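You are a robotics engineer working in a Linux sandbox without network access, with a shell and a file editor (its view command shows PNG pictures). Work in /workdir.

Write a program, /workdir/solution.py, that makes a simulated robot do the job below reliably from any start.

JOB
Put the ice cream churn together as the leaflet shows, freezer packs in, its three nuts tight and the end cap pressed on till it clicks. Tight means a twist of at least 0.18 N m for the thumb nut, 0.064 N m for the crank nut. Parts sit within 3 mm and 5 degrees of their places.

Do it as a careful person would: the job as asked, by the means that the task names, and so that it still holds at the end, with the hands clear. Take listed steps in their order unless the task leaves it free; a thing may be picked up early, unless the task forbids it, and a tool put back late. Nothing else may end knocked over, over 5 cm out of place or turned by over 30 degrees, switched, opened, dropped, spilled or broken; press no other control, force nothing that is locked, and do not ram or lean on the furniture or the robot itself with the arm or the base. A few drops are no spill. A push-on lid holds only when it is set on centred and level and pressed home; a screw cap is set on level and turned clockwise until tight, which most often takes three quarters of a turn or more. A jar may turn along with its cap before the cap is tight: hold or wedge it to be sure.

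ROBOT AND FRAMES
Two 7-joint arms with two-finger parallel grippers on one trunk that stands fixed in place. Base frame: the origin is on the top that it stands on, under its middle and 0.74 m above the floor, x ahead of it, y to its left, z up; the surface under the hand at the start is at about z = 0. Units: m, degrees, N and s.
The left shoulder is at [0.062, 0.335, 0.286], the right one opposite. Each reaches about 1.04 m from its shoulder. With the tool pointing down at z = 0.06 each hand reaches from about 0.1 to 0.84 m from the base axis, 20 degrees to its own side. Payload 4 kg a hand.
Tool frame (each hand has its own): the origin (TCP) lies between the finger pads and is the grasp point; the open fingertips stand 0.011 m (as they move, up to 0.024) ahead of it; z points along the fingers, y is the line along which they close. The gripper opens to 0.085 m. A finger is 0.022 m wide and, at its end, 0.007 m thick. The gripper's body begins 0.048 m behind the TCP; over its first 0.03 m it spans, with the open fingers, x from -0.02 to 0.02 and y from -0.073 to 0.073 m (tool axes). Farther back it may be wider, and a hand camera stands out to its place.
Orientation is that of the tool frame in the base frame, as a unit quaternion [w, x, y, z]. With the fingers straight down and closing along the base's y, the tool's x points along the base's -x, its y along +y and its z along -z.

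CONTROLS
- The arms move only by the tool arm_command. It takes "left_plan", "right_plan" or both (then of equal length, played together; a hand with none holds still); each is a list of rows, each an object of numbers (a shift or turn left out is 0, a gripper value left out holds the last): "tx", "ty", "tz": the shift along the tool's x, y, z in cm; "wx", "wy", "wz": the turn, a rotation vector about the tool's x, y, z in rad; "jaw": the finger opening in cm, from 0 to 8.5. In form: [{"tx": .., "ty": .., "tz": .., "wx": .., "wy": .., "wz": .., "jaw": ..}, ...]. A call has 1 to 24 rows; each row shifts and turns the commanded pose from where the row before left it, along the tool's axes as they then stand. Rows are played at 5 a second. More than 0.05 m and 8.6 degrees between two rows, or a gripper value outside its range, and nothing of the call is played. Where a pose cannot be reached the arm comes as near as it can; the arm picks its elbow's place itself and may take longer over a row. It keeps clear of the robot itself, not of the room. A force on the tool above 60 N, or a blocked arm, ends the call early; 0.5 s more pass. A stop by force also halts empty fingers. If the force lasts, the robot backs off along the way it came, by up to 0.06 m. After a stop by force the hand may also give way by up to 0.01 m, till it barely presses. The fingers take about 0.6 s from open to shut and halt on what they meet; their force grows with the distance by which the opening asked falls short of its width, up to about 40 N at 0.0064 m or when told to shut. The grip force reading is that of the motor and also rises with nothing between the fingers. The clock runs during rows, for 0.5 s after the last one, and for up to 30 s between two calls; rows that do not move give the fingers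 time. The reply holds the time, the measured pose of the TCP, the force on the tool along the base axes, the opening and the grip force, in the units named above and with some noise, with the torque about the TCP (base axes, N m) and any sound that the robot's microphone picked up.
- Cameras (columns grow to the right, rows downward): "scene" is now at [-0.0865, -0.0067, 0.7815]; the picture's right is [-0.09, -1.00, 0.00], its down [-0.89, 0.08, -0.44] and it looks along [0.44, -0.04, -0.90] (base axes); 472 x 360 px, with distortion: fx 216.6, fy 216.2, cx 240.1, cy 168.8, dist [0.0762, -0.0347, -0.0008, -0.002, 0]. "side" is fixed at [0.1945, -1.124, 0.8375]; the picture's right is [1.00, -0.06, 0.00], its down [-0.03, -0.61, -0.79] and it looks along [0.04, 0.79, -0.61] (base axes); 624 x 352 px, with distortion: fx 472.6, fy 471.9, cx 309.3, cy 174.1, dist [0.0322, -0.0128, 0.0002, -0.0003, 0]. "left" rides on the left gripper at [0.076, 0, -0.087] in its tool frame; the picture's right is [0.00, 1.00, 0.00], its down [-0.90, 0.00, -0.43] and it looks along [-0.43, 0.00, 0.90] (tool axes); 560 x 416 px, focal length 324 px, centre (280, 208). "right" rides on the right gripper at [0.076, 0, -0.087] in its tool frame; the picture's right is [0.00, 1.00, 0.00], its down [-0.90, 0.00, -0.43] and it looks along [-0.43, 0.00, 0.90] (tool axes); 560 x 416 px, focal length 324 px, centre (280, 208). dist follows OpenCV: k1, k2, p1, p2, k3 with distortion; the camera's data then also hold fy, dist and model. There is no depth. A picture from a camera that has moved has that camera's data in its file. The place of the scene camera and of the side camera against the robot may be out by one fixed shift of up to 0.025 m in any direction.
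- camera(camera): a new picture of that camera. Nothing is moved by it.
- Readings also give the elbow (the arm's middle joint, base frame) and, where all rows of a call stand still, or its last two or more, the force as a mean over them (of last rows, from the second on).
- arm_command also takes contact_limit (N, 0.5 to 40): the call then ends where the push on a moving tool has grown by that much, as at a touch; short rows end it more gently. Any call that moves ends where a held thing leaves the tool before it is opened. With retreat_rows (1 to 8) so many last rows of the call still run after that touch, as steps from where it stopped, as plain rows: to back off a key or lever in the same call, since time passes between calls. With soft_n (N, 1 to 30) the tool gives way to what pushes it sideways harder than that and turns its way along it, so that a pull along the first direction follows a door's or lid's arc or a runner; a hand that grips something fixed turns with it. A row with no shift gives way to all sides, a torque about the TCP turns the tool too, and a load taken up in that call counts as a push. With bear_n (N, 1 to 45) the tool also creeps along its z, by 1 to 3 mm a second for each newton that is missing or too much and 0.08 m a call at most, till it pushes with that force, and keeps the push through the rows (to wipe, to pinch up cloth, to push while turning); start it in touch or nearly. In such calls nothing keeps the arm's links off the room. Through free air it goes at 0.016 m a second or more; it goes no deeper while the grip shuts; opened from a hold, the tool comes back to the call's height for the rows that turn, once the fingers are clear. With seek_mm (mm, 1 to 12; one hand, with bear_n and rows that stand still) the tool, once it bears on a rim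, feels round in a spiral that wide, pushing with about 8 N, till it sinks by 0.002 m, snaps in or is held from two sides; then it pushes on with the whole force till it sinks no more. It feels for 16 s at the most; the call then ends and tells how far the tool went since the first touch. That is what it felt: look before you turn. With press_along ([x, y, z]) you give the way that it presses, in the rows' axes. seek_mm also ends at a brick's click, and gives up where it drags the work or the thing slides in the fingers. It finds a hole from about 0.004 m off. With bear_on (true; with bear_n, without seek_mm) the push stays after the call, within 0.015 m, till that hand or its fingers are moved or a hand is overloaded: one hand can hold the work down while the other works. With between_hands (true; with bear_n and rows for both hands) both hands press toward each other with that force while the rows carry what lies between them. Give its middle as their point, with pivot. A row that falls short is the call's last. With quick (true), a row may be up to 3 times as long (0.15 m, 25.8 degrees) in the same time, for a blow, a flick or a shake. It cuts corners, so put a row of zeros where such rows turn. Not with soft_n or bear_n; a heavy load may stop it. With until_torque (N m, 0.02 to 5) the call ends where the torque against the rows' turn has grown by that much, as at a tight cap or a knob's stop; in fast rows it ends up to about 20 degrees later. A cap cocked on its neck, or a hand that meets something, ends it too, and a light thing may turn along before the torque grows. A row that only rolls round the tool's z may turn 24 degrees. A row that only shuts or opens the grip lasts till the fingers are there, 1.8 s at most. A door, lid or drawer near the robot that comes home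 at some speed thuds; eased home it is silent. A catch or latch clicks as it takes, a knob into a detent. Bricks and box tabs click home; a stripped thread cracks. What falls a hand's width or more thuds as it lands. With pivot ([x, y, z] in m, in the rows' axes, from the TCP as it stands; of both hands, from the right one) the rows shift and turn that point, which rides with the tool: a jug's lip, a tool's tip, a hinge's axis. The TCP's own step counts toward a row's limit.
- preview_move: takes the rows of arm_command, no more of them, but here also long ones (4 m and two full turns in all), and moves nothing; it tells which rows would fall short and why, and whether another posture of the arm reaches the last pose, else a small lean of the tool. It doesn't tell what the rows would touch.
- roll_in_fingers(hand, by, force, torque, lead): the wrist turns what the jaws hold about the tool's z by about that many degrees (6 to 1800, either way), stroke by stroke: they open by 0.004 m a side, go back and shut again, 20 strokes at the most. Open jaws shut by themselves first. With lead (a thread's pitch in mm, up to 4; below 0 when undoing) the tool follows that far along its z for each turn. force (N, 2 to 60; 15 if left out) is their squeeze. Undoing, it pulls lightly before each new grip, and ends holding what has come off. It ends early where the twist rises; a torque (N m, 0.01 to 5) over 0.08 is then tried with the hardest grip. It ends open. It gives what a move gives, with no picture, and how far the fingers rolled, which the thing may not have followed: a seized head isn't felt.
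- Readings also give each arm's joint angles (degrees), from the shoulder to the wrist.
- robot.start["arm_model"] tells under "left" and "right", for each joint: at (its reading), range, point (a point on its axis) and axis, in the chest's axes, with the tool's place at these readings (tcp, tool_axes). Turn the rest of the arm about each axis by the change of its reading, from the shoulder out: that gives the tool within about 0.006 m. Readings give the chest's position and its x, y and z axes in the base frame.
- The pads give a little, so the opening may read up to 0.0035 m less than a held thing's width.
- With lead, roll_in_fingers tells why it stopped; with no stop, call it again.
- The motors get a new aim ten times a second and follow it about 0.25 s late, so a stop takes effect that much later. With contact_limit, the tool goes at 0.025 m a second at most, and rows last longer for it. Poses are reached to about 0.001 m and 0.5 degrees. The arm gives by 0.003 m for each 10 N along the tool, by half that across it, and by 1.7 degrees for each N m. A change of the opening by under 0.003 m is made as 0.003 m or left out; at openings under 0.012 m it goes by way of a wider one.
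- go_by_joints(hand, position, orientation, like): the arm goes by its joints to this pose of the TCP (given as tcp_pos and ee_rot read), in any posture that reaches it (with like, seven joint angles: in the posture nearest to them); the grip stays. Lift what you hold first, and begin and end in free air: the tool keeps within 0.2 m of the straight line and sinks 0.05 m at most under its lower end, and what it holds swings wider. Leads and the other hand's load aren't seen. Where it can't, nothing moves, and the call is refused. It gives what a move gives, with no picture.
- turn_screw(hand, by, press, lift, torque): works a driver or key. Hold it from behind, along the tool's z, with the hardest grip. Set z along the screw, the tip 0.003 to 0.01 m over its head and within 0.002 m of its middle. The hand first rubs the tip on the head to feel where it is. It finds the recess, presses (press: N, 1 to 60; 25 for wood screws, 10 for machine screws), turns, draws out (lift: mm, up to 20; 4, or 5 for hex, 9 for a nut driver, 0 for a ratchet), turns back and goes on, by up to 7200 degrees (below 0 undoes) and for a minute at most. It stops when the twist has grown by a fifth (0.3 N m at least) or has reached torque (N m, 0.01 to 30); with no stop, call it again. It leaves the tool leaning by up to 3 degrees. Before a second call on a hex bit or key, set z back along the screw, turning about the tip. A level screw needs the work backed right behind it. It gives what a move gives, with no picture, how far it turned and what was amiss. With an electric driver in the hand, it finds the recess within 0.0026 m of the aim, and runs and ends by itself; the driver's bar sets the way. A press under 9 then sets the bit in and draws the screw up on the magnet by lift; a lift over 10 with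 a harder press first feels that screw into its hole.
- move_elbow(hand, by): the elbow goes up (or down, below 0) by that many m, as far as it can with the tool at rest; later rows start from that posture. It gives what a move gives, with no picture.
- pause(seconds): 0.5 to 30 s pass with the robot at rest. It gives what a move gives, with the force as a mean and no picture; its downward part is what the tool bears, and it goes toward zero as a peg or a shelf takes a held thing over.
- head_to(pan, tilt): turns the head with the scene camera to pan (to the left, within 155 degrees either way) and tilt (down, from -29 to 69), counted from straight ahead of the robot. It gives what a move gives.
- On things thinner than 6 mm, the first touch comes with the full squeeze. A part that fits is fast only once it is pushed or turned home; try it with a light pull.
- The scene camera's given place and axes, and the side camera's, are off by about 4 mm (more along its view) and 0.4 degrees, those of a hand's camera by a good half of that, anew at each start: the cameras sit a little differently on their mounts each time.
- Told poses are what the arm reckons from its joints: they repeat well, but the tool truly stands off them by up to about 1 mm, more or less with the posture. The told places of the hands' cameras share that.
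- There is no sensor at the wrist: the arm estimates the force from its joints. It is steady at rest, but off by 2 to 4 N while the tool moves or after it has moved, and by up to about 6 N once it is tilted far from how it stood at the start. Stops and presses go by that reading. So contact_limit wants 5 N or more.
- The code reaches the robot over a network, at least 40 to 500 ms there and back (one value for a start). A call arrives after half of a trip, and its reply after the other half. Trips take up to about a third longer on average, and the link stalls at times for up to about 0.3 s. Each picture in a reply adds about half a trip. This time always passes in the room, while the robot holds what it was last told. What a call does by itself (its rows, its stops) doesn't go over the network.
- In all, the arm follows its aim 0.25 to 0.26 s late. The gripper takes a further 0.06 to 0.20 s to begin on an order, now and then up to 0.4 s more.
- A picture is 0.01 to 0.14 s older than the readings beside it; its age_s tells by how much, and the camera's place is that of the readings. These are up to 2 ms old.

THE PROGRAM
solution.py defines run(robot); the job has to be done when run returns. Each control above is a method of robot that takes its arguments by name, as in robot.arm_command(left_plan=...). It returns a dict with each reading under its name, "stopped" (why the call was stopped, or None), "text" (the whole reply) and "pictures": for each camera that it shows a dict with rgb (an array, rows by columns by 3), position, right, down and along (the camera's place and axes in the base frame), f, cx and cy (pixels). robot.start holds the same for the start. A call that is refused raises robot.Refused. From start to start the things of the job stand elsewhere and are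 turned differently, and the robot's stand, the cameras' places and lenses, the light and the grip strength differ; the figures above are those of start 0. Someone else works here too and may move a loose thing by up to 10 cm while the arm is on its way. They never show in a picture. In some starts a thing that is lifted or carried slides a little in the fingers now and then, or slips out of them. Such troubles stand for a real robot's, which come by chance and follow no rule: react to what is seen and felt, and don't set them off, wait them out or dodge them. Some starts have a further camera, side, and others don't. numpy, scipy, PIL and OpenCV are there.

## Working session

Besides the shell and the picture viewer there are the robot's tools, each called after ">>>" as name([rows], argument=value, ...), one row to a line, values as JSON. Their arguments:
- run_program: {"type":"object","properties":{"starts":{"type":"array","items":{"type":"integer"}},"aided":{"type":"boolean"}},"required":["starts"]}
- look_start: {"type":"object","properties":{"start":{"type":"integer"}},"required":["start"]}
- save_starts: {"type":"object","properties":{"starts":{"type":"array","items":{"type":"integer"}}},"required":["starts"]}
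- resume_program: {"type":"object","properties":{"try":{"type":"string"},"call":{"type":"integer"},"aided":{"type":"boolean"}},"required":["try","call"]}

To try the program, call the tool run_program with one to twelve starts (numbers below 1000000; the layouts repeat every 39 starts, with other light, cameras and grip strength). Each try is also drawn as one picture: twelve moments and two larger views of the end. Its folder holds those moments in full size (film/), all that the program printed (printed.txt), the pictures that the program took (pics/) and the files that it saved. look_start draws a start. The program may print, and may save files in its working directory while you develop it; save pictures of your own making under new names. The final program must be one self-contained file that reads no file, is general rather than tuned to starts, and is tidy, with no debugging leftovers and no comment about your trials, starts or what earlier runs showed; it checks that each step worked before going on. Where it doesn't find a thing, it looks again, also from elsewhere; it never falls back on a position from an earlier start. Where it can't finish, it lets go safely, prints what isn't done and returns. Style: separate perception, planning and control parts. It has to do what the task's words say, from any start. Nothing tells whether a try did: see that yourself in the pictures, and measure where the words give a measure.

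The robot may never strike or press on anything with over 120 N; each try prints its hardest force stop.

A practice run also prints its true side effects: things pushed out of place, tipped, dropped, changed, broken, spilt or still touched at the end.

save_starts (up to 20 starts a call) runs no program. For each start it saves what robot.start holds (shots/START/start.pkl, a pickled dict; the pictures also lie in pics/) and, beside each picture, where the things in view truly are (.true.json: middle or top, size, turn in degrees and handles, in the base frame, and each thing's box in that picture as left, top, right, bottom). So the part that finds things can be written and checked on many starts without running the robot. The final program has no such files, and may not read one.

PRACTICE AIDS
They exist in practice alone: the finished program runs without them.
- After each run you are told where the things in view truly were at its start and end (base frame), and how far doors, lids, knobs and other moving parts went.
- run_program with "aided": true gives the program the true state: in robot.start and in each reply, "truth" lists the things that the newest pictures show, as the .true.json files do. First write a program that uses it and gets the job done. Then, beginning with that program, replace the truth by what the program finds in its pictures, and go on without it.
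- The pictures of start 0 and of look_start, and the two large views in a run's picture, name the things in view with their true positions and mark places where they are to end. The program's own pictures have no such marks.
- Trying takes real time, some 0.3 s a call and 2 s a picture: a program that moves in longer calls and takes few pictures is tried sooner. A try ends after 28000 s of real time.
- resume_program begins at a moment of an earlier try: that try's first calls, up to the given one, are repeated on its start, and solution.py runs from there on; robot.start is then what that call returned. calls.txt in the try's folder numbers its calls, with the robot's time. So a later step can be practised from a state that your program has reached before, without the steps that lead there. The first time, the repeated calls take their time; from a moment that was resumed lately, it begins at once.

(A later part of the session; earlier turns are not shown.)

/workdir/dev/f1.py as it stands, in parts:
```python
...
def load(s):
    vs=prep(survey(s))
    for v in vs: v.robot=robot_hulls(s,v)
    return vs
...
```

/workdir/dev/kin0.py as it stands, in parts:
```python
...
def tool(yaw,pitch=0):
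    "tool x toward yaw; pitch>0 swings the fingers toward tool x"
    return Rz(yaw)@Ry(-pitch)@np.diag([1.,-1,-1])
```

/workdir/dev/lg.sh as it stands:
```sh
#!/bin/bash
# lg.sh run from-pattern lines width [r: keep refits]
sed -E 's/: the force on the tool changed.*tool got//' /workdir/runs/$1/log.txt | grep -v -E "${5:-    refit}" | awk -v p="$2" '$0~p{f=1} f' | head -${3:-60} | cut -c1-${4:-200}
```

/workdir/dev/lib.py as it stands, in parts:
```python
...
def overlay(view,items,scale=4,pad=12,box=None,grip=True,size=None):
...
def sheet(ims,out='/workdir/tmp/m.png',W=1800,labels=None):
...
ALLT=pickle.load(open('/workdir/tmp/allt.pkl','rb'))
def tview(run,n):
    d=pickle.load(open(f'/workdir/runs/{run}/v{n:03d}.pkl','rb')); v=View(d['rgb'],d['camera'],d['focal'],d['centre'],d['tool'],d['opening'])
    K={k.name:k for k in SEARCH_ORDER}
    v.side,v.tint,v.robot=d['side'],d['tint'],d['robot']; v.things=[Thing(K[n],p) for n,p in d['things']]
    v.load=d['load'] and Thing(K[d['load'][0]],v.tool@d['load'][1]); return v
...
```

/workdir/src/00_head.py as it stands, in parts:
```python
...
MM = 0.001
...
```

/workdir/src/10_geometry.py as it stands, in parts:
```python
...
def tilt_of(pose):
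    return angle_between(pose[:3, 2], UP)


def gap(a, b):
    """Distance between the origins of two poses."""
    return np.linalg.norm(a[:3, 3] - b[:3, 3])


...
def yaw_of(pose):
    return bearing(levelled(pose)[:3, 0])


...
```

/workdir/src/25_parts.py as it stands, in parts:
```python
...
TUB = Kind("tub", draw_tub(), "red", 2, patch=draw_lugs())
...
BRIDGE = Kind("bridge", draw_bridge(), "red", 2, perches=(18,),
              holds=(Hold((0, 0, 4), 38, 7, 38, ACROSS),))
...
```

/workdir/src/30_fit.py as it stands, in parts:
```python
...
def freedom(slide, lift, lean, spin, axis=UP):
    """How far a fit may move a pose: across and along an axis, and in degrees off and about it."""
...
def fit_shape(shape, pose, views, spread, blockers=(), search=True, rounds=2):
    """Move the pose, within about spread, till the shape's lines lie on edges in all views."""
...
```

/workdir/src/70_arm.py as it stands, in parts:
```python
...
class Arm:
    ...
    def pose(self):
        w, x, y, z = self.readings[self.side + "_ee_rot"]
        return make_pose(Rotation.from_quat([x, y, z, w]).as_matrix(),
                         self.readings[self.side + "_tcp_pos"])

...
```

```bash
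cd /workdir; ls runs/014_start2 | grep -v '^v[0-9]' ; cat runs/014_start2/printed.txt | head; ls runs/014_start2/film runs/014_start2/pics | head -40; cat dev/lib.py; for s in 2 3 6 8 10 11 13 14 17 18 20; do echo "#### $s"; dev/lg.sh 014_start$s "== step 12" 400 150 "XXXX" | grep -E "^  roll|refit.*tub|measure|TROUBLE|== step" | awk '/TROUBLE/{n++} n<1' | awk '/^  roll \(540 False/{next} {print}' | awk '/roll/{f=1} f' | head -14; done
```

```text
calls.txt
film
film.png
log.txt
pics
printed.txt
solution.py
state01.pkl
state02.pkl
state03.pkl
state04.pkl
state05.pkl
state06.pkl
state07.pkl
state08.pkl
state09.pkl
state10.pkl
state11.pkl
state12.pkl
Stopped, because the thumb nut does not get tight. Not fitted: thumb nut, thumb nut, bushing, crank, crank grip, crank nut, end cap.
1 troubles
runs/014_start2/film:
00_0s.png
01_28s.png
02_88s.png
03_117s.png
04_148s.png
05_212s.png
06_267s.png
07_377s.png
08_469s.png
09_607s.png
10_912s.png
11_1054s.png

runs/014_start2/pics:
000_left.json
000_left.png
000_right.json
000_right.png
000_scene.json
000_scene.png
000_side.json
000_side.png
006_left.json
006_left.png
008_left.json
008_left.png
010_left.json
010_left.png
013_left.json
013_left.png
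016_left.json
016_left.png
018_left.json
018_left.png
023_right.json
023_right.png
026_right.json
026_right.png
028_right.json
import glob,pickle,sys,time,json
import numpy as np, cv2
def loadsrc(g,upto='99'):
    for f in sorted(glob.glob('/workdir/src/*.py')):
        if f.split('/')[-1][:2]<=upto: exec(compile(open(f).read(),f,'exec'),g)
loadsrc(globals())
from PIL import Image
np.set_printoptions(precision=4,suppress=True,linewidth=170)
TOLD={'left':make_pose((turn('z',90)@turn('x',-25.46))[:3,:3],[0.0748,0.0012,-0.0870]),'right':make_pose((turn('z',90)@turn('x',-25.48))[:3,:3],[0.0767,0.00095,-0.0861])}
def rawview(d,h,width=0.0853,mount=None):
    R=np.array([d['right'],d['down'],d['along']]).T; u,s,vt=np.linalg.svd(R)
    cam=make_pose(u@vt,d['position']); tool=cam@inverse(TOLD[h])
    v=View(np.ascontiguousarray(d['rgb']),cam if mount is None else tool@mount,d['f'],(d['cx']-0.5,d['cy']-0.5),tool,width); v.hand=h
    return v
def loadview(f,h=None,width=None,mounts=None):
    d=pickle.load(open(f,'rb')); h=h or d['hand']
    if width is None: width=d['width'] if 'width' in d else d['state'].get(h+'_width',0.0853)
    return rawview(d,h,width,mounts and mounts[h])
def overlay(view,items,scale=4,pad=12,box=None,grip=True,size=None):
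    pts=[]
    for it in items:
        sh,pose=it[:2]
        c=Contours(sh,pose,view,(gripper_bodies(view) if grip else [])+[i[:2] for i in items if i is not it],2,3000); pts.append(c.pixels)
    allp=np.concatenate(pts)
    if box is None:
        if len(allp)==0: allp=np.array([[0,0],[559,415.]])
        box=np.r_[np.maximum(allp.min(0)-pad,0),np.minimum(allp.max(0)+pad,[560,416])].astype(int)
    im=view.rgb[box[1]:box[3],box[0]:box[2]]
    if size: scale=size/max(im.shape[:2])
    im=cv2.resize(im,None,fx=scale,fy=scale,interpolation=cv2.INTER_CUBIC)
    cols=[(0,255,0),(255,0,255),(0,255,255),(255,255,0)]
    for k,p in enumerate(pts):
        for u in p:
            q=((u-box[:2]+0.5)*scale-0.5).round().astype(int); cv2.rectangle(im,tuple(q),tuple(q+(scale>2)),cols[k%4],-1)
    return im
def sheet(ims,out='/workdir/tmp/m.png',W=1800,labels=None):
    x=y=h=0; pos=[]
    for im in ims:
        if x+im.shape[1]>W and x: x=0;y+=h;h=0
        pos.append((x,y)); x+=im.shape[1]+2; h=max(h,im.shape[0]+2)
    S=np.zeros((y+h,max(p[0]+i.shape[1] for p,i in zip(pos,ims)),3),np.uint8)
    for k,((x,y),im) in enumerate(zip(pos,ims)):
        S[y:y+im.shape[0],x:x+im.shape[1]]=im
        if labels: cv2.putText(S,str(labels[k]),(x+2,y+12),0,0.42,(255,255,0),1,cv2.LINE_AA)
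    Image.fromarray(S).save(out)
def pview(f):
    d=pickle.load(open(f,'rb')); v=View(d['rgb'],d['camera'],d['focal'],d['centre'],d['tool'],d['opening']); v.side=d.get('side'); return v
SURV={int(p.split('start')[1]):p for p in glob.glob('/workdir/runs/009_start*')+glob.glob('/workdir/runs/010_start*')}
def survey(s): return [pview(f) for f in sorted(glob.glob(SURV[s]+'/v??.pkl'))]
ALLT=pickle.load(open('/workdir/tmp/allt.pkl','rb'))
def tview(run,n):
    d=pickle.load(open(f'/workdir/runs/{run}/v{n:03d}.pkl','rb')); v=View(d['rgb'],d['camera'],d['focal'],d['centre'],d['tool'],d['opening'])
    K={k.name:k for k in SEARCH_ORDER}
    v.side,v.tint,v.robot=d['side'],d['tint'],d['robot']; v.things=[Thing(K[n],p) for n,p in d['things']]
    v.load=d['load'] and Thing(K[d['load'][0]],v.tool@d['load'][1]); return v
def show(run,ns,ov=True,scale=1.0,W=1700):
    ims=[]
    for n in ns:
        v=tview(run,n); items=[t.body for t in v.things if t.kind.loose and v.frames(v.project(t.middle[None]),-150)[0]]+([v.load.body] if v.load else [])
        ims.append(overlay(v,items,scale=scale,box=np.array([0,0,560,416])) if ov and items else cv2.resize(v.rgb,None,fx=scale,fy=scale,interpolation=cv2.INTER_AREA if scale<1 else cv2.INTER_CUBIC))
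    sheet(ims,W=W,labels=ns)
def zoom(run,n,name=None,size=400,pad=25,ov=True,pose=None):
    v=tview(run,n); c=[t for t in v.things if t.kind.name==name]
    t=min(c,key=lambda t:gap(t.pose,v.tool)) if c else v.load
    if pose is not None: t=Thing(t.kind,pose)
    p=v.project(apply(t.pose,t.kind.shape.corners)); box=np.r_[np.maximum(p.min(0)-pad,0),np.minimum(p.max(0)+pad,[560,416])].astype(int)
    if ov: return overlay(v,[t.body],box=box,size=size)
    im=v.rgb[box[1]:box[3],box[0]:box[2]]; s=size/max(im.shape[:2]); return cv2.resize(im,None,fx=s,fy=s,interpolation=cv2.INTER_CUBIC)
def sub(f,a,b,n=1):
    f='/workdir/src/'+f; s=open(f).read(); assert s.count(a)>=1,(f,a); assert n==0 or s.count(a)==n,(f,a,s.count(a)); open(f,'w').write(s.replace(a,b))
#### 2
  roll (348 True) True [-0.6 -0.3 0.3][0.1 -0.1 11.0] z 185 t 863
    refit v54 tub [-1.0 -0.1 -0.0][-0.0 -0.0 0.0] sup 0.648 219
  roll (90 False) True [-0.7 0.7 0.6][-0.3 0.0 -30.7] z 187 t 887
    refit v55 tub [-3.0 0.2 -0.0][-0.0 0.0 2.0] sup 0.48 193
  roll (31 True) True [-0.5 0.5 0.1][0.4 0.7 -155.1] z 186 t 912
    refit v56 tub [1.4 -1.6 -0.0][0.0 -0.0 0.1] sup 0.452 283
  roll (90 False) True [-1.8 -0.4 1.4][0.3 0.6 -101.4] z 188 t 938
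    refit v57 tub [-0.9 -1.5 -0.0][-0.0 0.0 0.0] sup 0.468 228
  roll (349 False) True [-1.1 1.0 0.6][-0.1 -0.1 -13.7] z 188 t 1.01e+03
    refit v58 tub [0.2 -0.6 -0.0][0.0 0.0 -0.2] sup 0.535 248
  roll (2 True) True [-1.4 -0.3 -0.1][0.1 0.4 -4.6] z 186 t 1.03e+03
    refit v59 tub [1.4 0.5 -0.0][0.0 -0.0 -0.4] sup 0.483 251
  roll (90 False) True [-2.0 0.1 0.8][0.5 -0.3 -29.6] z 187 t 1.04e+03
#### 3
  roll (31 True) True [0.4 0.3 -0.4][0.1 -0.2 26.5] z 184 t 860
    refit v55 tub [-0.2 -0.2 -0.0][0.0 -0.0 -0.2] sup 0.589 228
  roll (60 True) True [-0.4 0.4 -0.5][-0.2 -0.2 -4.9] z 185 t 886
    refit v56 tub [0.9 -0.4 -0.0][0.0 -0.0 0.5] sup 0.482 252
  measure v56 thumb nut [-0.4 0.5 -1.6][0.6 -0.5 0.0] sup 0.74 111
== step 13 thumb nut call 301 t 887 real 1788 rss 208
    refit v58 tub [0.1 0.8 -0.0][0.0 0.0 -0.4] sup 0.52 199
    refit v62 tub [-0.2 0.9 -0.0][0.0 -0.0 -0.3] sup 0.512 212
    refit v66 tub [-0.1 1.0 -0.0][0.0 -0.0 -0.3] sup 0.484 213
#### 6
  roll (2 True) True [0.3 0.1 -0.2][0.1 0.1 167.3] z 185 t 730
    refit v59 tub [0.0 0.3 -0.0][0.0 0.0 -0.0] sup 0.685 230
  roll (2 True) True [0.2 1.1 0.0][-0.0 -0.0 -2.3] z 183 t 742
    refit v60 tub [-0.4 -0.0 -0.0][0.0 0.0 0.0] sup 0.734 243
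  measure v60 thumb nut [-0.3 0.1 -0.9][0.1 -0.1 0.0] sup 0.786 102
== step 13 thumb nut call 304 t 743 real 1584 rss 211
    refit v62 tub [0.7 -0.4 0.0][0.0 0.0 0.1] sup 0.733 144
    refit v63 tub [2.2 -0.3 0.0][-0.0 0.0 1.5] sup 0.627 69
    refit v64 tub [6.2 -2.7 -0.0][0.0 -0.0 -0.1] sup 0.578 74
  roll (1 True) True [-2.9 0.5 0.0][0.1 0.2 -2.5] z 168 t 869
    refit v65 tub [-0.2 6.6 0.0][0.0 -0.0 0.6] sup 0.312 108
  roll (2 True) True [-2.1 1.7 0.3][0.2 0.3 -1.9] z 169 t 882
    refit v66 tub [-1.8 6.3 0.0][0.0 0.0 1.7] sup 0.35 103
  measure v66 thumb nut [-1.5 -0.7 -2.6][-0.0 -0.3 0.0] sup 0.552 17
#### 8
  roll (11 True) True [0.5 0.6 -0.2][0.1 -0.5 161.9] z 184 t 862
    refit v69 tub [-0.1 -0.3 0.0][-0.0 -0.0 0.2] sup 0.663 241
  roll (90 False) True [0.6 0.4 -0.9][0.1 0.1 -90.3] z 184 t 871
    refit v70 tub [-0.4 0.4 0.0][0.0 -0.0 -0.0] sup 0.698 222
  roll (1 True) True [-0.4 0.6 -0.4][0.1 -0.1 -0.9] z 184 t 883
    refit v71 tub [-0.2 0.4 0.0][0.0 -0.0 0.3] sup 0.625 222
  roll (51 True) True [0.4 0.7 -0.7][0.1 -0.1 -0.9] z 185 t 899
    refit v72 tub [0.2 0.5 0.0][-0.0 0.0 0.7] sup 0.6 246
  measure v72 thumb nut [2.9 1.1 -2.2][0.9 0.1 0.0] sup 0.676 89
== step 13 thumb nut call 364 t 900 real 1872 rss 215
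    refit v76 tub [-1.7 -5.5 0.0][0.0 -0.0 0.9] sup 0.547 191
    refit v81 tub [-1.7 -5.9 0.0][0.0 -0.0 1.2] sup 0.532 208
    refit v86 tub [-1.7 -5.5 0.0][0.0 -0.0 1.0] sup 0.517 206
#### 10
  roll (2 True) True [0.0 0.2 -0.1][0.0 -0.1 -8.0] z 184 t 811
    refit v59 tub [-0.3 0.2 0.0][-0.0 0.0 -0.2] sup 0.742 185
  roll (90 False) True [0.2 0.0 -0.2][0.0 -0.2 -30.5] z 184 t 836
    refit v60 tub [0.2 0.0 0.0][-0.0 -0.0 0.0] sup 0.723 217
  roll (103 True) True [-0.3 0.1 0.4][0.2 0.4 116.8] z 183 t 863
    refit v61 tub [-0.4 -0.4 0.0][-0.0 -0.0 0.2] sup 0.651 142
  roll (61 True) True [1.0 0.3 0.2][0.2 -0.1 -62.2] z 181 t 886
    refit v62 tub [-0.3 1.1 0.0][-0.0 0.0 0.4] sup 0.726 74
  measure v62 thumb nut [0.8 2.4 5.1][-0.2 -1.3 0.0] sup 0.755 75
== step 13 thumb nut call 324 t 888 real 1878 rss 210
#### 11
  roll (222 True) True [0.6 -1.2 0.1][0.2 0.4 113.8] z 185 t 980
    refit v63 tub [0.3 -1.1 -0.0][-0.0 0.0 0.4] sup 0.673 170
  roll (90 False) True [0.7 0.8 0.4][-0.4 -0.6 -89.4] z 186 t 999
    refit v64 tub [0.4 0.8 0.0][-0.0 -0.0 -0.2] sup 0.623 182
  roll (252 True) True [3.2 0.4 1.1][0.4 -0.7 86.7] z 190 t 1.04e+03
    refit v65 tub [2.2 -5.0 0.0][0.0 0.0 1.2] sup 0.507 202
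  roll (90 False) True [2.4 0.2 0.6][-0.2 -0.0 -89.6] z 190 t 1.05e+03
    refit v66 tub [0.4 -1.7 0.0][-0.0 -0.0 0.3] sup 0.53 171
  roll (0 True) True [-1.0 0.2 -0.1][0.0 0.0 -0.1] z 189 t 1.06e+03
    refit v67 tub [0.4 -1.6 0.0][-0.0 -0.0 0.4] sup 0.524 171
  roll (90 False) True [3.8 0.4 0.8][-0.1 0.1 -29.3] z 190 t 1.08e+03
    refit v68 tub [1.6 -0.1 0.0][-0.0 -0.0 -0.9] sup 0.539 186
  roll (1 True) True [0.9 1.3 0.1][0.0 0.0 -0.4] z 189 t 1.1e+03
    refit v69 tub [2.3 0.3 0.0][-0.0 -0.0 0.9] sup 0.547 202
#### 13
  roll (21 True) True [-0.5 0.4 -0.4][0.4 0.1 153.8] z 184 t 1.19e+03
    refit v80 tub [-0.6 -0.1 -0.0][0.0 -0.0 -0.3] sup 0.64 192
  roll (1 True) True [-0.4 -0.3 -0.8][0.1 -0.2 -1.8] z 184 t 1.21e+03
    refit v81 tub [-0.5 0.1 -0.0][-0.0 0.0 -0.1] sup 0.69 238
  measure v81 thumb nut [-0.1 0.4 -0.2][-0.4 -0.1 -0.0] sup 0.799 108
== step 13 thumb nut call 420 t 1210 real 2189 rss 222
    refit v85 tub [0.5 0.7 0.0][-0.0 0.0 0.1] sup 0.668 173
    refit v86 tub [0.1 0.5 -0.0][0.0 0.0 -1.5] sup 0.464 139
    refit v87 tub [0.7 1.2 0.0][0.0 0.0 -1.9] sup 0.503 150
    refit v88 tub [1.7 1.3 0.0][0.0 0.0 -1.8] sup 0.503 146
    refit v89 tub [0.7 -2.1 0.0][0.0 -0.0 2.0] sup 0.46 145
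  roll (11 True) True [0.1 0.1 -0.8][-0.1 0.1 -15.8] z 181 t 1.49e+03
    refit v90 tub [2.4 -3.3 0.0][0.0 -0.0 0.7] sup 0.513 159
  roll (0 True) True [0.1 -0.3 -1.3][0.3 0.1 58.4] z 181 t 1.51e+03
#### 14
  roll (222 True) True [0.1 -1.3 -1.2][0.3 -0.0 138.3] z 185 t 770
    refit v56 tub [0.9 -0.9 0.0][-0.0 0.0 -0.3] sup 0.658 116
  roll (1 True) True [0.2 -0.3 -0.2][-0.0 -0.2 -9.8] z 186 t 783
    refit v57 tub [-0.1 0.1 -0.0][-0.0 0.0 0.1] sup 0.733 161
  measure v57 thumb nut [0.0 -0.3 0.7][-0.3 -0.2 -0.0] sup 0.801 94
== step 13 thumb nut call 310 t 784 real 1623 rss 207
    refit v61 tub [0.4 1.3 0.0][-0.0 0.0 0.1] sup 0.742 278
    refit v62 tub [-0.5 1.3 0.0][-0.0 0.0 -0.2] sup 0.624 276
    refit v63 tub [-2.4 3.0 0.0][-0.0 0.0 -0.2] sup 0.548 185
    refit v64 tub [-2.3 1.9 0.0][0.0 0.0 -2.9] sup 0.449 98
    refit v65 tub [-3.8 1.1 -0.0][-0.0 0.0 2.8] sup 0.417 101
    refit v66 tub [-2.8 2.4 -0.0][-0.0 0.0 -0.2] sup 0.448 98
  roll (21 True) True [1.2 3.5 0.4][0.1 -0.3 -27.3] z 184 t 1.03e+03
    refit v67 tub [-3.9 2.0 0.0][-0.0 0.0 0.9] sup 0.481 74
#### 17
  roll (166 True) True [0.4 0.0 -0.3][0.5 -0.3 61.9] z 187 t 955
    refit v66 tub [-1.1 -0.4 0.0][-0.0 -0.0 -0.3] sup 0.603 117
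  roll (1 True) True [0.0 -0.2 0.4][-0.0 -0.6 -2.4] z 186 t 968
    refit v67 tub [0.4 0.1 -0.0][-0.0 -0.0 -0.0] sup 0.697 185
  measure v67 thumb nut [1.3 -0.3 -0.1][0.0 1.1 0.0] sup 0.823 100
== step 13 thumb nut call 346 t 970 real 1830 rss 213
    refit v71 tub [-0.2 -1.4 -0.0][0.0 -0.0 -0.0] sup 0.664 195
    refit v72 tub [-2.1 -1.3 0.0][0.0 -0.0 0.5] sup 0.503 224
    refit v77 tub [-2.1 -1.2 0.0][0.0 -0.0 0.4] sup 0.507 223
#### 18
  roll (143 True) True [-0.1 -0.7 0.9][-0.2 -0.3 32.3] z 186 t 853
    refit v57 tub [-0.1 -0.3 -0.0][0.0 0.0 -0.1] sup 0.634 219
  roll (2 True) True [0.1 0.2 0.0][0.0 0.0 -0.9] z 184 t 866
    refit v58 tub [-0.8 -0.9 -0.0][0.0 0.0 -0.3] sup 0.641 127
  measure v58 thumb nut [0.9 -1.4 1.4][0.1 0.7 -0.0] sup 0.769 104
== step 13 thumb nut call 300 t 868 real 1747 rss 211
    refit v62 tub [-2.0 1.4 0.0][0.0 0.0 -0.3] sup 0.638 124
    refit v63 tub [-7.1 0.8 0.0][-0.0 -0.0 1.2] sup 0.469 217
    refit v68 tub [-6.9 1.0 0.0][-0.0 -0.0 -0.1] sup 0.506 219
#### 20
  roll (11 True) True [0.2 -0.1 -0.1][0.1 -0.1 -19.4] z 184 t 833
    refit v55 tub [-0.3 0.1 0.0][-0.0 0.0 -0.1] sup 0.657 228
  roll (1 True) True [-0.3 -0.3 -0.1][0.0 0.1 -3.7] z 183 t 846
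    refit v56 tub [0.1 -0.4 0.0][-0.0 0.0 -0.0] sup 0.716 244
  measure v56 thumb nut [-0.4 -0.2 -0.4][0.2 0.4 -0.0] sup 0.763 114
== step 13 thumb nut call 294 t 848 real 1760 rss 209
    refit v60 tub [1.0 1.9 0.0][-0.0 -0.0 -1.4] sup 0.683 124
    refit v61 tub [1.3 3.8 0.0][0.0 -0.0 0.3] sup 0.592 146
    refit v62 tub [0.4 0.5 -0.0][0.0 -0.0 0.9] sup 0.449 293
```

```bash
cd /workdir/dev; export OMP_NUM_THREADS=1 OPENBLAS_NUM_THREADS=1; cat > tmp1.py <<'E'
from lib import *
ims=[];lab=[]
for run,ns in (('014_start2',(53,55,59)),('014_start3',(54,56,58)),('014_start6',(62,63,64))):
    for n in ns:
        v=tview(run,n); items=[t.body for t in v.things if t.kind in (TUB,BRIDGE)]
        ims.append(overlay(v,items,scale=1,box=np.array([0,0,560,416]))); lab.append(f'{run} {n}')
sheet(ims,W=1700,labels=lab)
E
python3 tmp1.py
```

```text
(no output)
```

View /workdir/tmp/m.png

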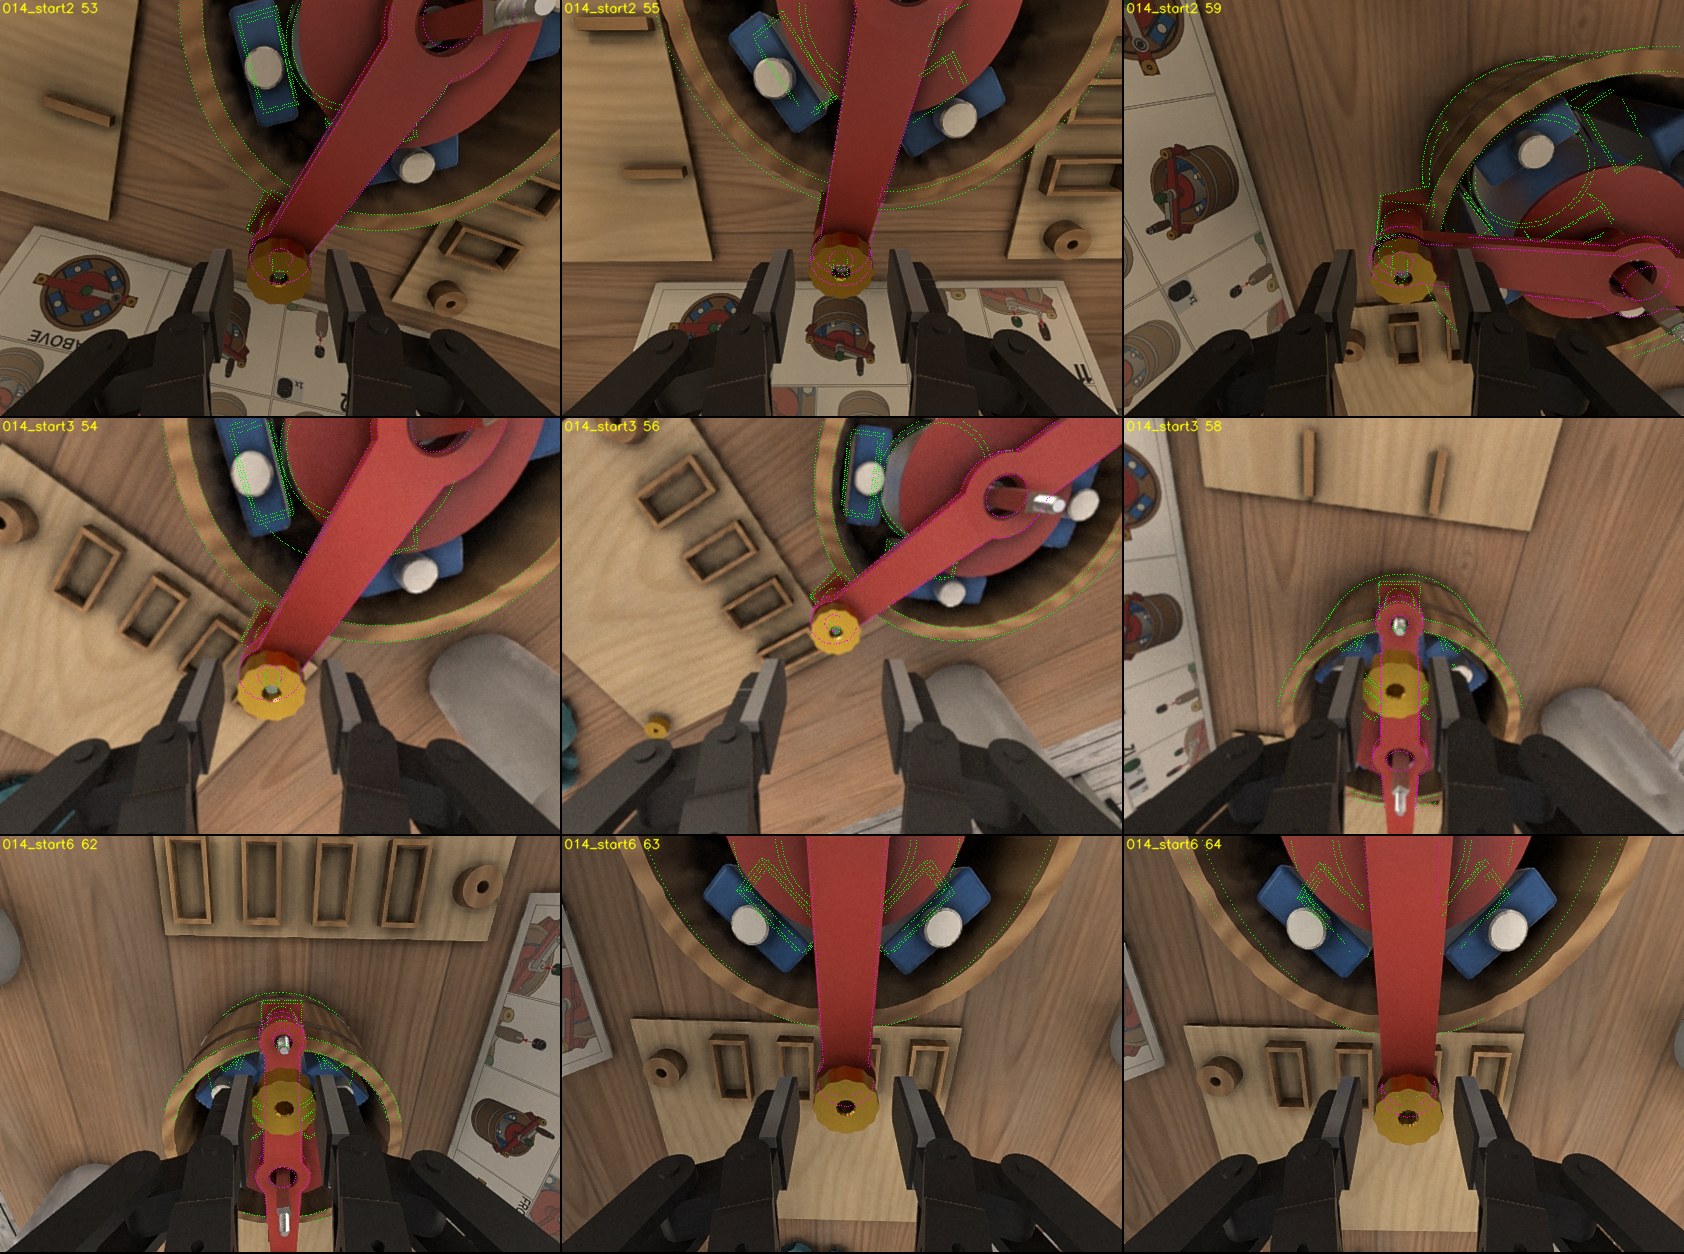

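```bash
cd /workdir; cat src/30_fit.py src/35_mount.py
```

```text
# ======================================================================================
# Perception: fitting shapes to the edges in pictures
# ======================================================================================

class View:
    """A picture with the pose of its camera (x right, y down, z along the view)."""

    def __init__(self, rgb, camera, focal, centre, tool=None, opening=0.0):
        self.rgb, self.camera, self.focal, self.centre = rgb, camera, focal, np.array(centre)
        self.tool, self.opening = tool, opening
        self.tint, self.robot = None, []

    @property
    def eye(self):
        return self.camera[:3, 3]

    def local(self, points):
        return (points - self.eye) @ self.camera[:3, :3]

    def project(self, points):
        """Pixels of points; the middle of the first pixel is at (0, 0)."""
        local = self.local(points)
        return local[..., :2] / np.maximum(local[..., 2:], 0.01) * self.focal + self.centre

    def ray(self, pixel):
        return unit(self.camera[:3, :3] @ np.r_[(pixel - self.centre) / self.focal, 1])

    def at_height(self, pixel, height):
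        ray = self.ray(pixel)
        return self.eye + ray * (height - self.eye[2]) / min(ray[2], -0.05)

    def frames(self, pixels, margin=0):
        size = np.array(self.rgb.shape[1::-1])
        return ((pixels >= margin) & (pixels <= size - 1 - margin)).all(-1)

    def hidden(self, points, bodies, slack=1.5 * MM):
        """Which points lie behind one of the bodies, given as (shape, pose)."""
        covered = np.zeros(len(points), bool)
        for shape, pose in bodies:
            eye = apply(inverse(pose), self.eye)
            rays = apply(inverse(pose), points) - eye
            reach = np.linalg.norm(rays, axis=1)
            along = np.clip(rays @ (shape.middle - eye) / reach ** 2, 0, 1)
            miss = np.linalg.norm(eye + along[:, None] * rays - shape.middle, axis=1)
            near = np.flatnonzero((miss < shape.radius) & ~covered)
            if not len(near):
                continue
            a, b, c = (shape.triangles - eye).transpose(1, 0, 2)
            planes = np.stack([np.cross(b, c), np.cross(c, a), np.cross(a, b)])
            volume = (planes[0] * a).sum(1)
            front = volume < -1e-13
            planes = (planes[:, front] / volume[front, None]).astype(np.float32)
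            u, v, w = planes @ rays[near].T.astype(np.float32)
            beyond = (reach[near] / (reach[near] - slack)).astype(np.float32)
            covered[near] = ((np.minimum(np.minimum(u, v), w) >= 0) & (u + v + w > beyond)).any(0)
        return covered


class Contours:
    """The lines of a shape that show in a view, and the edge strength found across them."""

    STEP = 0.5
    PLAIN = 0.12

    def __init__(self, shape, pose, view, blockers, reach, most=500):
        points, tangents = shape.contours(apply(inverse(pose), view.eye))
        points, tangents = apply(pose, points), tangents @ pose[:3, :3].T
        pixels = view.project(points)
        length = np.linalg.norm(view.project(points + shape.spacing * tangents) - pixels, axis=1)
        share = np.minimum(length / 2.5, 1) * view.frames(pixels, 3)
        share *= min(1, 2 * most / max(share.sum(), 1))
        keep = np.flatnonzero(np.diff(np.floor(np.cumsum(share)), prepend=0) > 0)
        keep = keep[~view.hidden(points[keep], [(shape, pose), *blockers])]
        points, tangents, self.pixels = points[keep], tangents[keep], pixels[keep]
        along = unit(view.project(points + 1e-4 * tangents) - self.pixels)
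        self.normals = along[:, ::-1] * [-1, 1]
        self.points, self.view = points, view
        local = view.local(points)
        slope = np.c_[self.normals, -(self.normals * local[:, :2]).sum(1) / local[:, 2]]
        slope = (slope * view.focal / local[:, 2:]) @ view.camera[:3, :3].T
        lever = points - apply(pose, shape.middle)
        self.jacobian = np.c_[slope, np.cross(lever, slope)]
        self.strength = self._strength(view.rgb, along, reach)

    def _strength(self, rgb, along, reach):
        """Contrast of edges parallel to each line, at half-pixel steps across it."""
        offsets = np.arange(-reach - 1, reach + 1.1, self.STEP)
        if not len(along):
            return np.zeros((0, len(offsets) - 4), np.float32)
        line = self.pixels[:, None] + offsets[:, None] * self.normals[:, None]
        grid = np.concatenate([line + k * along[:, None] for k in (-1.2, 0, 1.2)])
        colours = cv2.remap(rgb, grid.astype(np.float32), None, cv2.INTER_CUBIC,
                            borderMode=cv2.BORDER_REPLICATE).astype(np.float32)
        before, on, after = colours.reshape(3, len(along), -1, 3)
        mean = (before + on + after) / 3
        mix = np.float32([[0.33, 0.9, 0.5], [0.34, -0.9, 0.5], [0.33, 0, -1]])
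        across = (((mean[:, 3:-1] - mean[:, 1:-3]) @ mix) ** 2).sum(-1)
        lengthwise = ((((after - before)[:, 2:-2] / 2.4) @ mix) ** 2).sum(-1)
        level = mean.mean((1, 2))[:, None] + 25
        return np.sqrt(np.maximum(across - 2 * lengthwise, 0)) / level * 4


def softened(strength):
    return strength / (strength + Contours.PLAIN)


def search_step(strength, jacobian, spread, random):
    """The pose step, within spread, that lays the lines on the most edges (cross-entropy search)."""
    count, width = strength.shape
    rows = np.arange(count)[:, None] * width
    value = softened(strength)
    value -= 0.5 * value.mean(1, keepdims=True)
    scaled = (jacobian @ spread / Contours.STEP).astype(np.float32)
    mean, root = np.zeros(spread.shape[1]), np.eye(spread.shape[1])
    for _ in range(5):
        blur = np.sqrt(((scaled @ root) ** 2).sum(1).mean()) / 4
        table = cv2.GaussianBlur(value, (0, 1), max(blur, 0.5), borderType=cv2.BORDER_CONSTANT)
        table[:, [0, -1]] = 0
        steps = mean + random.standard_normal((200, len(mean))) @ root.T
        steps[0] = mean
        columns = np.clip(scaled @ steps.T.astype(np.float32) + width / 2, 0, width - 1)
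        scores = table.ravel()[rows + columns.astype(int)].mean(0) - 0.002 * (steps ** 2).sum(1)
        best = steps[np.argsort(-scores)[:20]]
        mean = best[:8].mean(0)
        root = np.linalg.cholesky((best - mean).T @ (best - mean) / 20 + 0.1 * root @ root.T)
    return mean


def nearest_edges(strength, expected, tolerance):
    """Offset in pixels and weight of the best edge near the expected offset on each line."""
    count, width = strength.shape
    offsets = (np.arange(1, width - 1) - (width - 1) / 2) * Contours.STEP
    left, middle, right = strength[:, :-2], strength[:, 1:-1], strength[:, 2:]
    peaks = (middle >= left) & (middle > right)
    weights = softened(middle) ** 2 * peaks
    weights = weights * np.exp(-0.5 * ((offsets - expected[:, None]) / tolerance) ** 2)
    best = np.arange(count), weights.argmax(1)
    curve = np.minimum(left[best] - 2 * middle[best] + right[best], -1e-6)
    fine = np.clip((left[best] - right[best]) / (2 * curve), -0.5, 0.5)
    return offsets[best[1]] + fine * Contours.STEP, weights[best]


def freedom(slide, lift, lean, spin, axis=UP):
    """How far a fit may move a pose: across and along an axis, and in degrees off and about it."""
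    basis = swing(UP, axis)[:3, :3]
    spread = np.zeros((6, 6))
    spread[:3, :3] = basis * [slide, slide, lift]
    spread[3:, 3:] = basis * np.radians([lean, lean, spin])
    return spread


@dataclass
class Fit:
    pose: np.ndarray
    support: float
    count: int


def fit_shape(shape, pose, views, spread, blockers=(), search=True, rounds=2):
    """Move the pose, within about spread, till the shape's lines lie on edges in all views."""
    random = np.random.default_rng(1)
    start, total = pose, np.zeros(6)
    pivot = shift(*apply(pose, shape.middle))
    support, count = 0.0, 0
    for stage in range(-search, rounds):
        nearest = max(min(np.linalg.norm(pivot[:3, 3] - view.eye) for view in views), 0.05)
        travel = np.abs(spread[:3]).max() + 0.6 * np.abs(spread[3:]).max() * shape.radius
        wide = int(np.clip(2.5 * travel * views[0].focal / nearest, 4, 24))
        lines = [Contours(shape, pose, view, [*blockers, *gripper_bodies(view)],
                          wide if stage < 0 else 4, 250 if stage < 0 else 500) for view in views]
        strength = np.concatenate([line.strength for line in lines])
        jacobian = np.concatenate([line.jacobian for line in lines])
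        count = len(strength)
        if count < 12:
            return Fit(start, 0.0, count)
        if stage < 0:
            total = search_step(strength, jacobian, spread, random)
        else:
            scaled, step = jacobian @ spread, np.zeros(6)
            for tolerance in (1.3, 1.0, 0.7, 0.7):
                offsets, weights = nearest_edges(strength, scaled @ step, tolerance)
                weighted = scaled.T * weights * min(1, 60 / count)
                step = np.linalg.solve(weighted @ scaled + np.eye(6), weighted @ offsets - total)
            total = total + step
            support = float(np.sqrt(weights).mean())
        pose = pivot @ nudge(spread @ total) @ inverse(pivot) @ start
    return Fit(pose, support, count)


def pad_lines(opening):
    """The edges of the two finger pads as a hand's own camera sees them, in the tool frame."""
    tip, half, rounding = fingertip(opening) / MM, 11.0, 4.5
    root = tip - 37.45
    corner = [(half - rounding * (1 - np.cos(t)), tip - rounding * (1 - np.sin(t)))
              for t in np.linspace(0, np.pi / 2, 4)]
    outline = [(-half, root), (half, root), *corner, *[(-x, z) for x, z in corner[::-1]]]
    shape = Shape().box((0.1, 0.1), 0, 0.1)
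    shape.edges = []
    for side in (1, -1):
        face, rubber, back = side * (opening / 2 / MM + np.array([0, 1.5, 6.68]))
        lines = [((x0, face, z0), (x1, face, z1))
                 for (x0, z0), (x1, z1) in zip(outline, outline[1:] + outline[:1])]
        lines += [((half, y, root), (half, y, tip - rounding)) for y in (rubber, back)]
        lines += [((x, rubber, z), (x, back, z)) for x, z in ((half, root), (10.1, tip - 1.9))]
        shape.edges += list(np.array(lines) * MM)
    return shape.finish(0.7)


def camera_pose(picture):
    axes = np.array([picture["right"], picture["down"], picture["along"]]).T
    return make_pose(Rotation.from_matrix(axes).as_matrix(), picture["position"])


class HandCamera:
    """A camera on a hand, whose true place on its mount is found from the open finger pads."""

    def __init__(self, picture, tool, opening):
        self.told = self.mount = inverse(tool) @ camera_pose(picture)
        self.tint = None
        view = self.view(picture, opening)
        view.camera, view.tool = self.told, None
        pads = pad_lines(opening)
        pads.middle, pads.radius = self.told[:3, 3], 0.03
        fit = fit_shape(pads, np.eye(4), [view], freedom(3 * MM, 4 * MM, 0.3, 0.3))
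        self.mount = inverse(fit.pose) @ self.told

    def view(self, picture, opening):
        tool = camera_pose(picture) @ inverse(self.told)
        return View(np.ascontiguousarray(picture["rgb"]), tool @ self.mount, picture["f"],
                    (picture["cx"] - 0.5, picture["cy"] - 0.5), tool, opening)
```

```bash
cd /workdir/dev; export OMP_NUM_THREADS=1 OPENBLAS_NUM_THREADS=1; cat > tmp1.py <<'E'
from lib import *
def delta(a,b): return np.round((b[:3,3]-a[:3,3])/MM,1), np.round(np.degrees(Rotation.from_matrix(b[:3,:3]@a[:3,:3].T).as_rotvec()),1)
ims=[];lab=[]
for run,ns in (('014_start2',(53,55,59)),('014_start3',(54,56,58)),('014_start6',(62,63,64))):
    for n in ns:
        v=tview(run,n); tub=[t for t in v.things if t.kind is TUB][0]
        bl=[t.body for t in v.things if t is not tub and gap(t.pose,tub.pose)<0.2]+([v.load.body] if v.load else [])
        f=fit_shape(TUB.shape,tub.pose,[v],freedom(6*MM,6*MM,4,4),bl)
        f=fit_shape(TUB.shape,f.pose,[v],freedom(6*MM,6*MM,4,4),bl)
        print(run,n,*delta(tub.pose,f.pose),round(f.support,2),f.count, 'tool',v.tool[:3,3],tilt_of(v.tool).round(1), 'tub',tub.pose[:3,3], yaw_of(tub.pose).round(1))
        ims.append(overlay(v,[(TUB.shape,f.pose)],scale=1,box=np.array([0,0,560,416]))); lab.append(f'{run} {n}')
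sheet(ims,W=1700,labels=lab)
E
python3 tmp1.py; python3 - <<'E'
from lib import *
for s in (2,3,6):
    print(s,[ (t['name'],t.get('middle'),t.get('turn')) for t in (ALLT[s] if isinstance(ALLT[s],list) else ALLT[s].values()) if 'tub' in str(t.get('name'))] if True else '')
E
```

```text
014_start2 53 [ 0.2  0.6 -1.1] [ 0.2  0.2 -0.4] 0.72 234 tool [ 0.3827 -0.0554  0.1852] 179.6 tub [ 0.2799 -0.0342 -0.    ] -11.6
014_start2 55 [-5.3  1.6 -3. ] [0.5 2.8 2.6] 0.68 183 tool [ 0.3844 -0.0555  0.1876] 179.8 tub [ 0.2787 -0.0343 -0.    ] -11.4
014_start2 59 [ 0.6  2.8 -6.7] [ 0.6 -0.6  0.4] 0.67 234 tool [ 0.3837 -0.0564  0.1867] 179.6 tub [ 0.2787 -0.0343 -0.    ] -11.4
014_start3 54 [-0.5  0.9 -1.2] [ 0.3  0.1 -0.1] 0.7 236 tool [0.2807 0.3626 0.1826] 179.6 tub [ 0.2945  0.2592 -0.    ] 97.4
014_start3 56 [-4.7 -0.6 -6.2] [-0.6  1.5 -0.1] 0.67 223 tool [0.281  0.3628 0.2341] 179.6 tub [ 0.2945  0.2589 -0.    ] 97.4
014_start3 58 [-2.7  5.  -5.4] [ 0.8  0.8 -0.2] 0.61 197 tool [0.3082 0.1549 0.2353] 179.7 tub [ 0.2945  0.2589 -0.    ] 97.4
014_start6 62 [ 1.3 -2.8  4.8] [-1.5 -0.2  0.1] 0.76 143 tool [ 0.2961 -0.0323  0.2323] 179.7 tub [ 0.2983 -0.1364 -0.    ] -88.8
014_start6 63 [ -0.9 -12.6   6.7] [-7.6  0.4 -0.9] 0.83 67 tool [ 0.2963 -0.0323  0.1892] 179.0 tub [ 0.299  -0.1368 -0.    ] -88.7
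014_start6 64 [-4.7  4.  14.9] [5.  1.8 3.9] 0.57 71 tool [ 0.2963 -0.0317  0.1811] 179.7 tub [ 0.3012 -0.1372 -0.    ] -87.1
2 [('churn tub', None, None)]
3 [('churn tub', None, None)]
6 [('churn tub', None, None)]
```

```bash
cd /workdir/dev; export OMP_NUM_THREADS=1 OPENBLAS_NUM_THREADS=1; cat > tmp1.py <<'E'
from lib import *
ims=[];lab=[]
for run,ns in (('014_start3',(54,55,56)),('014_start2',(53,54,55))):
    for n in ns:
        v=tview(run,n); items=[t.body for t in v.things if t.kind in (TUB,)]
        ims.append(overlay(v,items,scale=1.5,box=np.array([130,0,560,300]),grip=True)); lab.append(f'{run} {n}')
sheet(ims,W=2000,labels=lab)
E
python3 tmp1.py; cat ../runs/014_start3/calls.txt | sed -n 292,303p | cut -c1-200
```

```text
292 798.2 s arm_command
293 844.1 s roll_in_fingers
294 844.6 s camera
295 846.0 s arm_command
296 860.3 s roll_in_fingers
297 860.8 s camera
298 862.1 s arm_command
299 885.6 s roll_in_fingers
300 887.4 s arm_command
301 887.9 s camera
302 892.3 s go_by_joints
303 892.8 s camera
```

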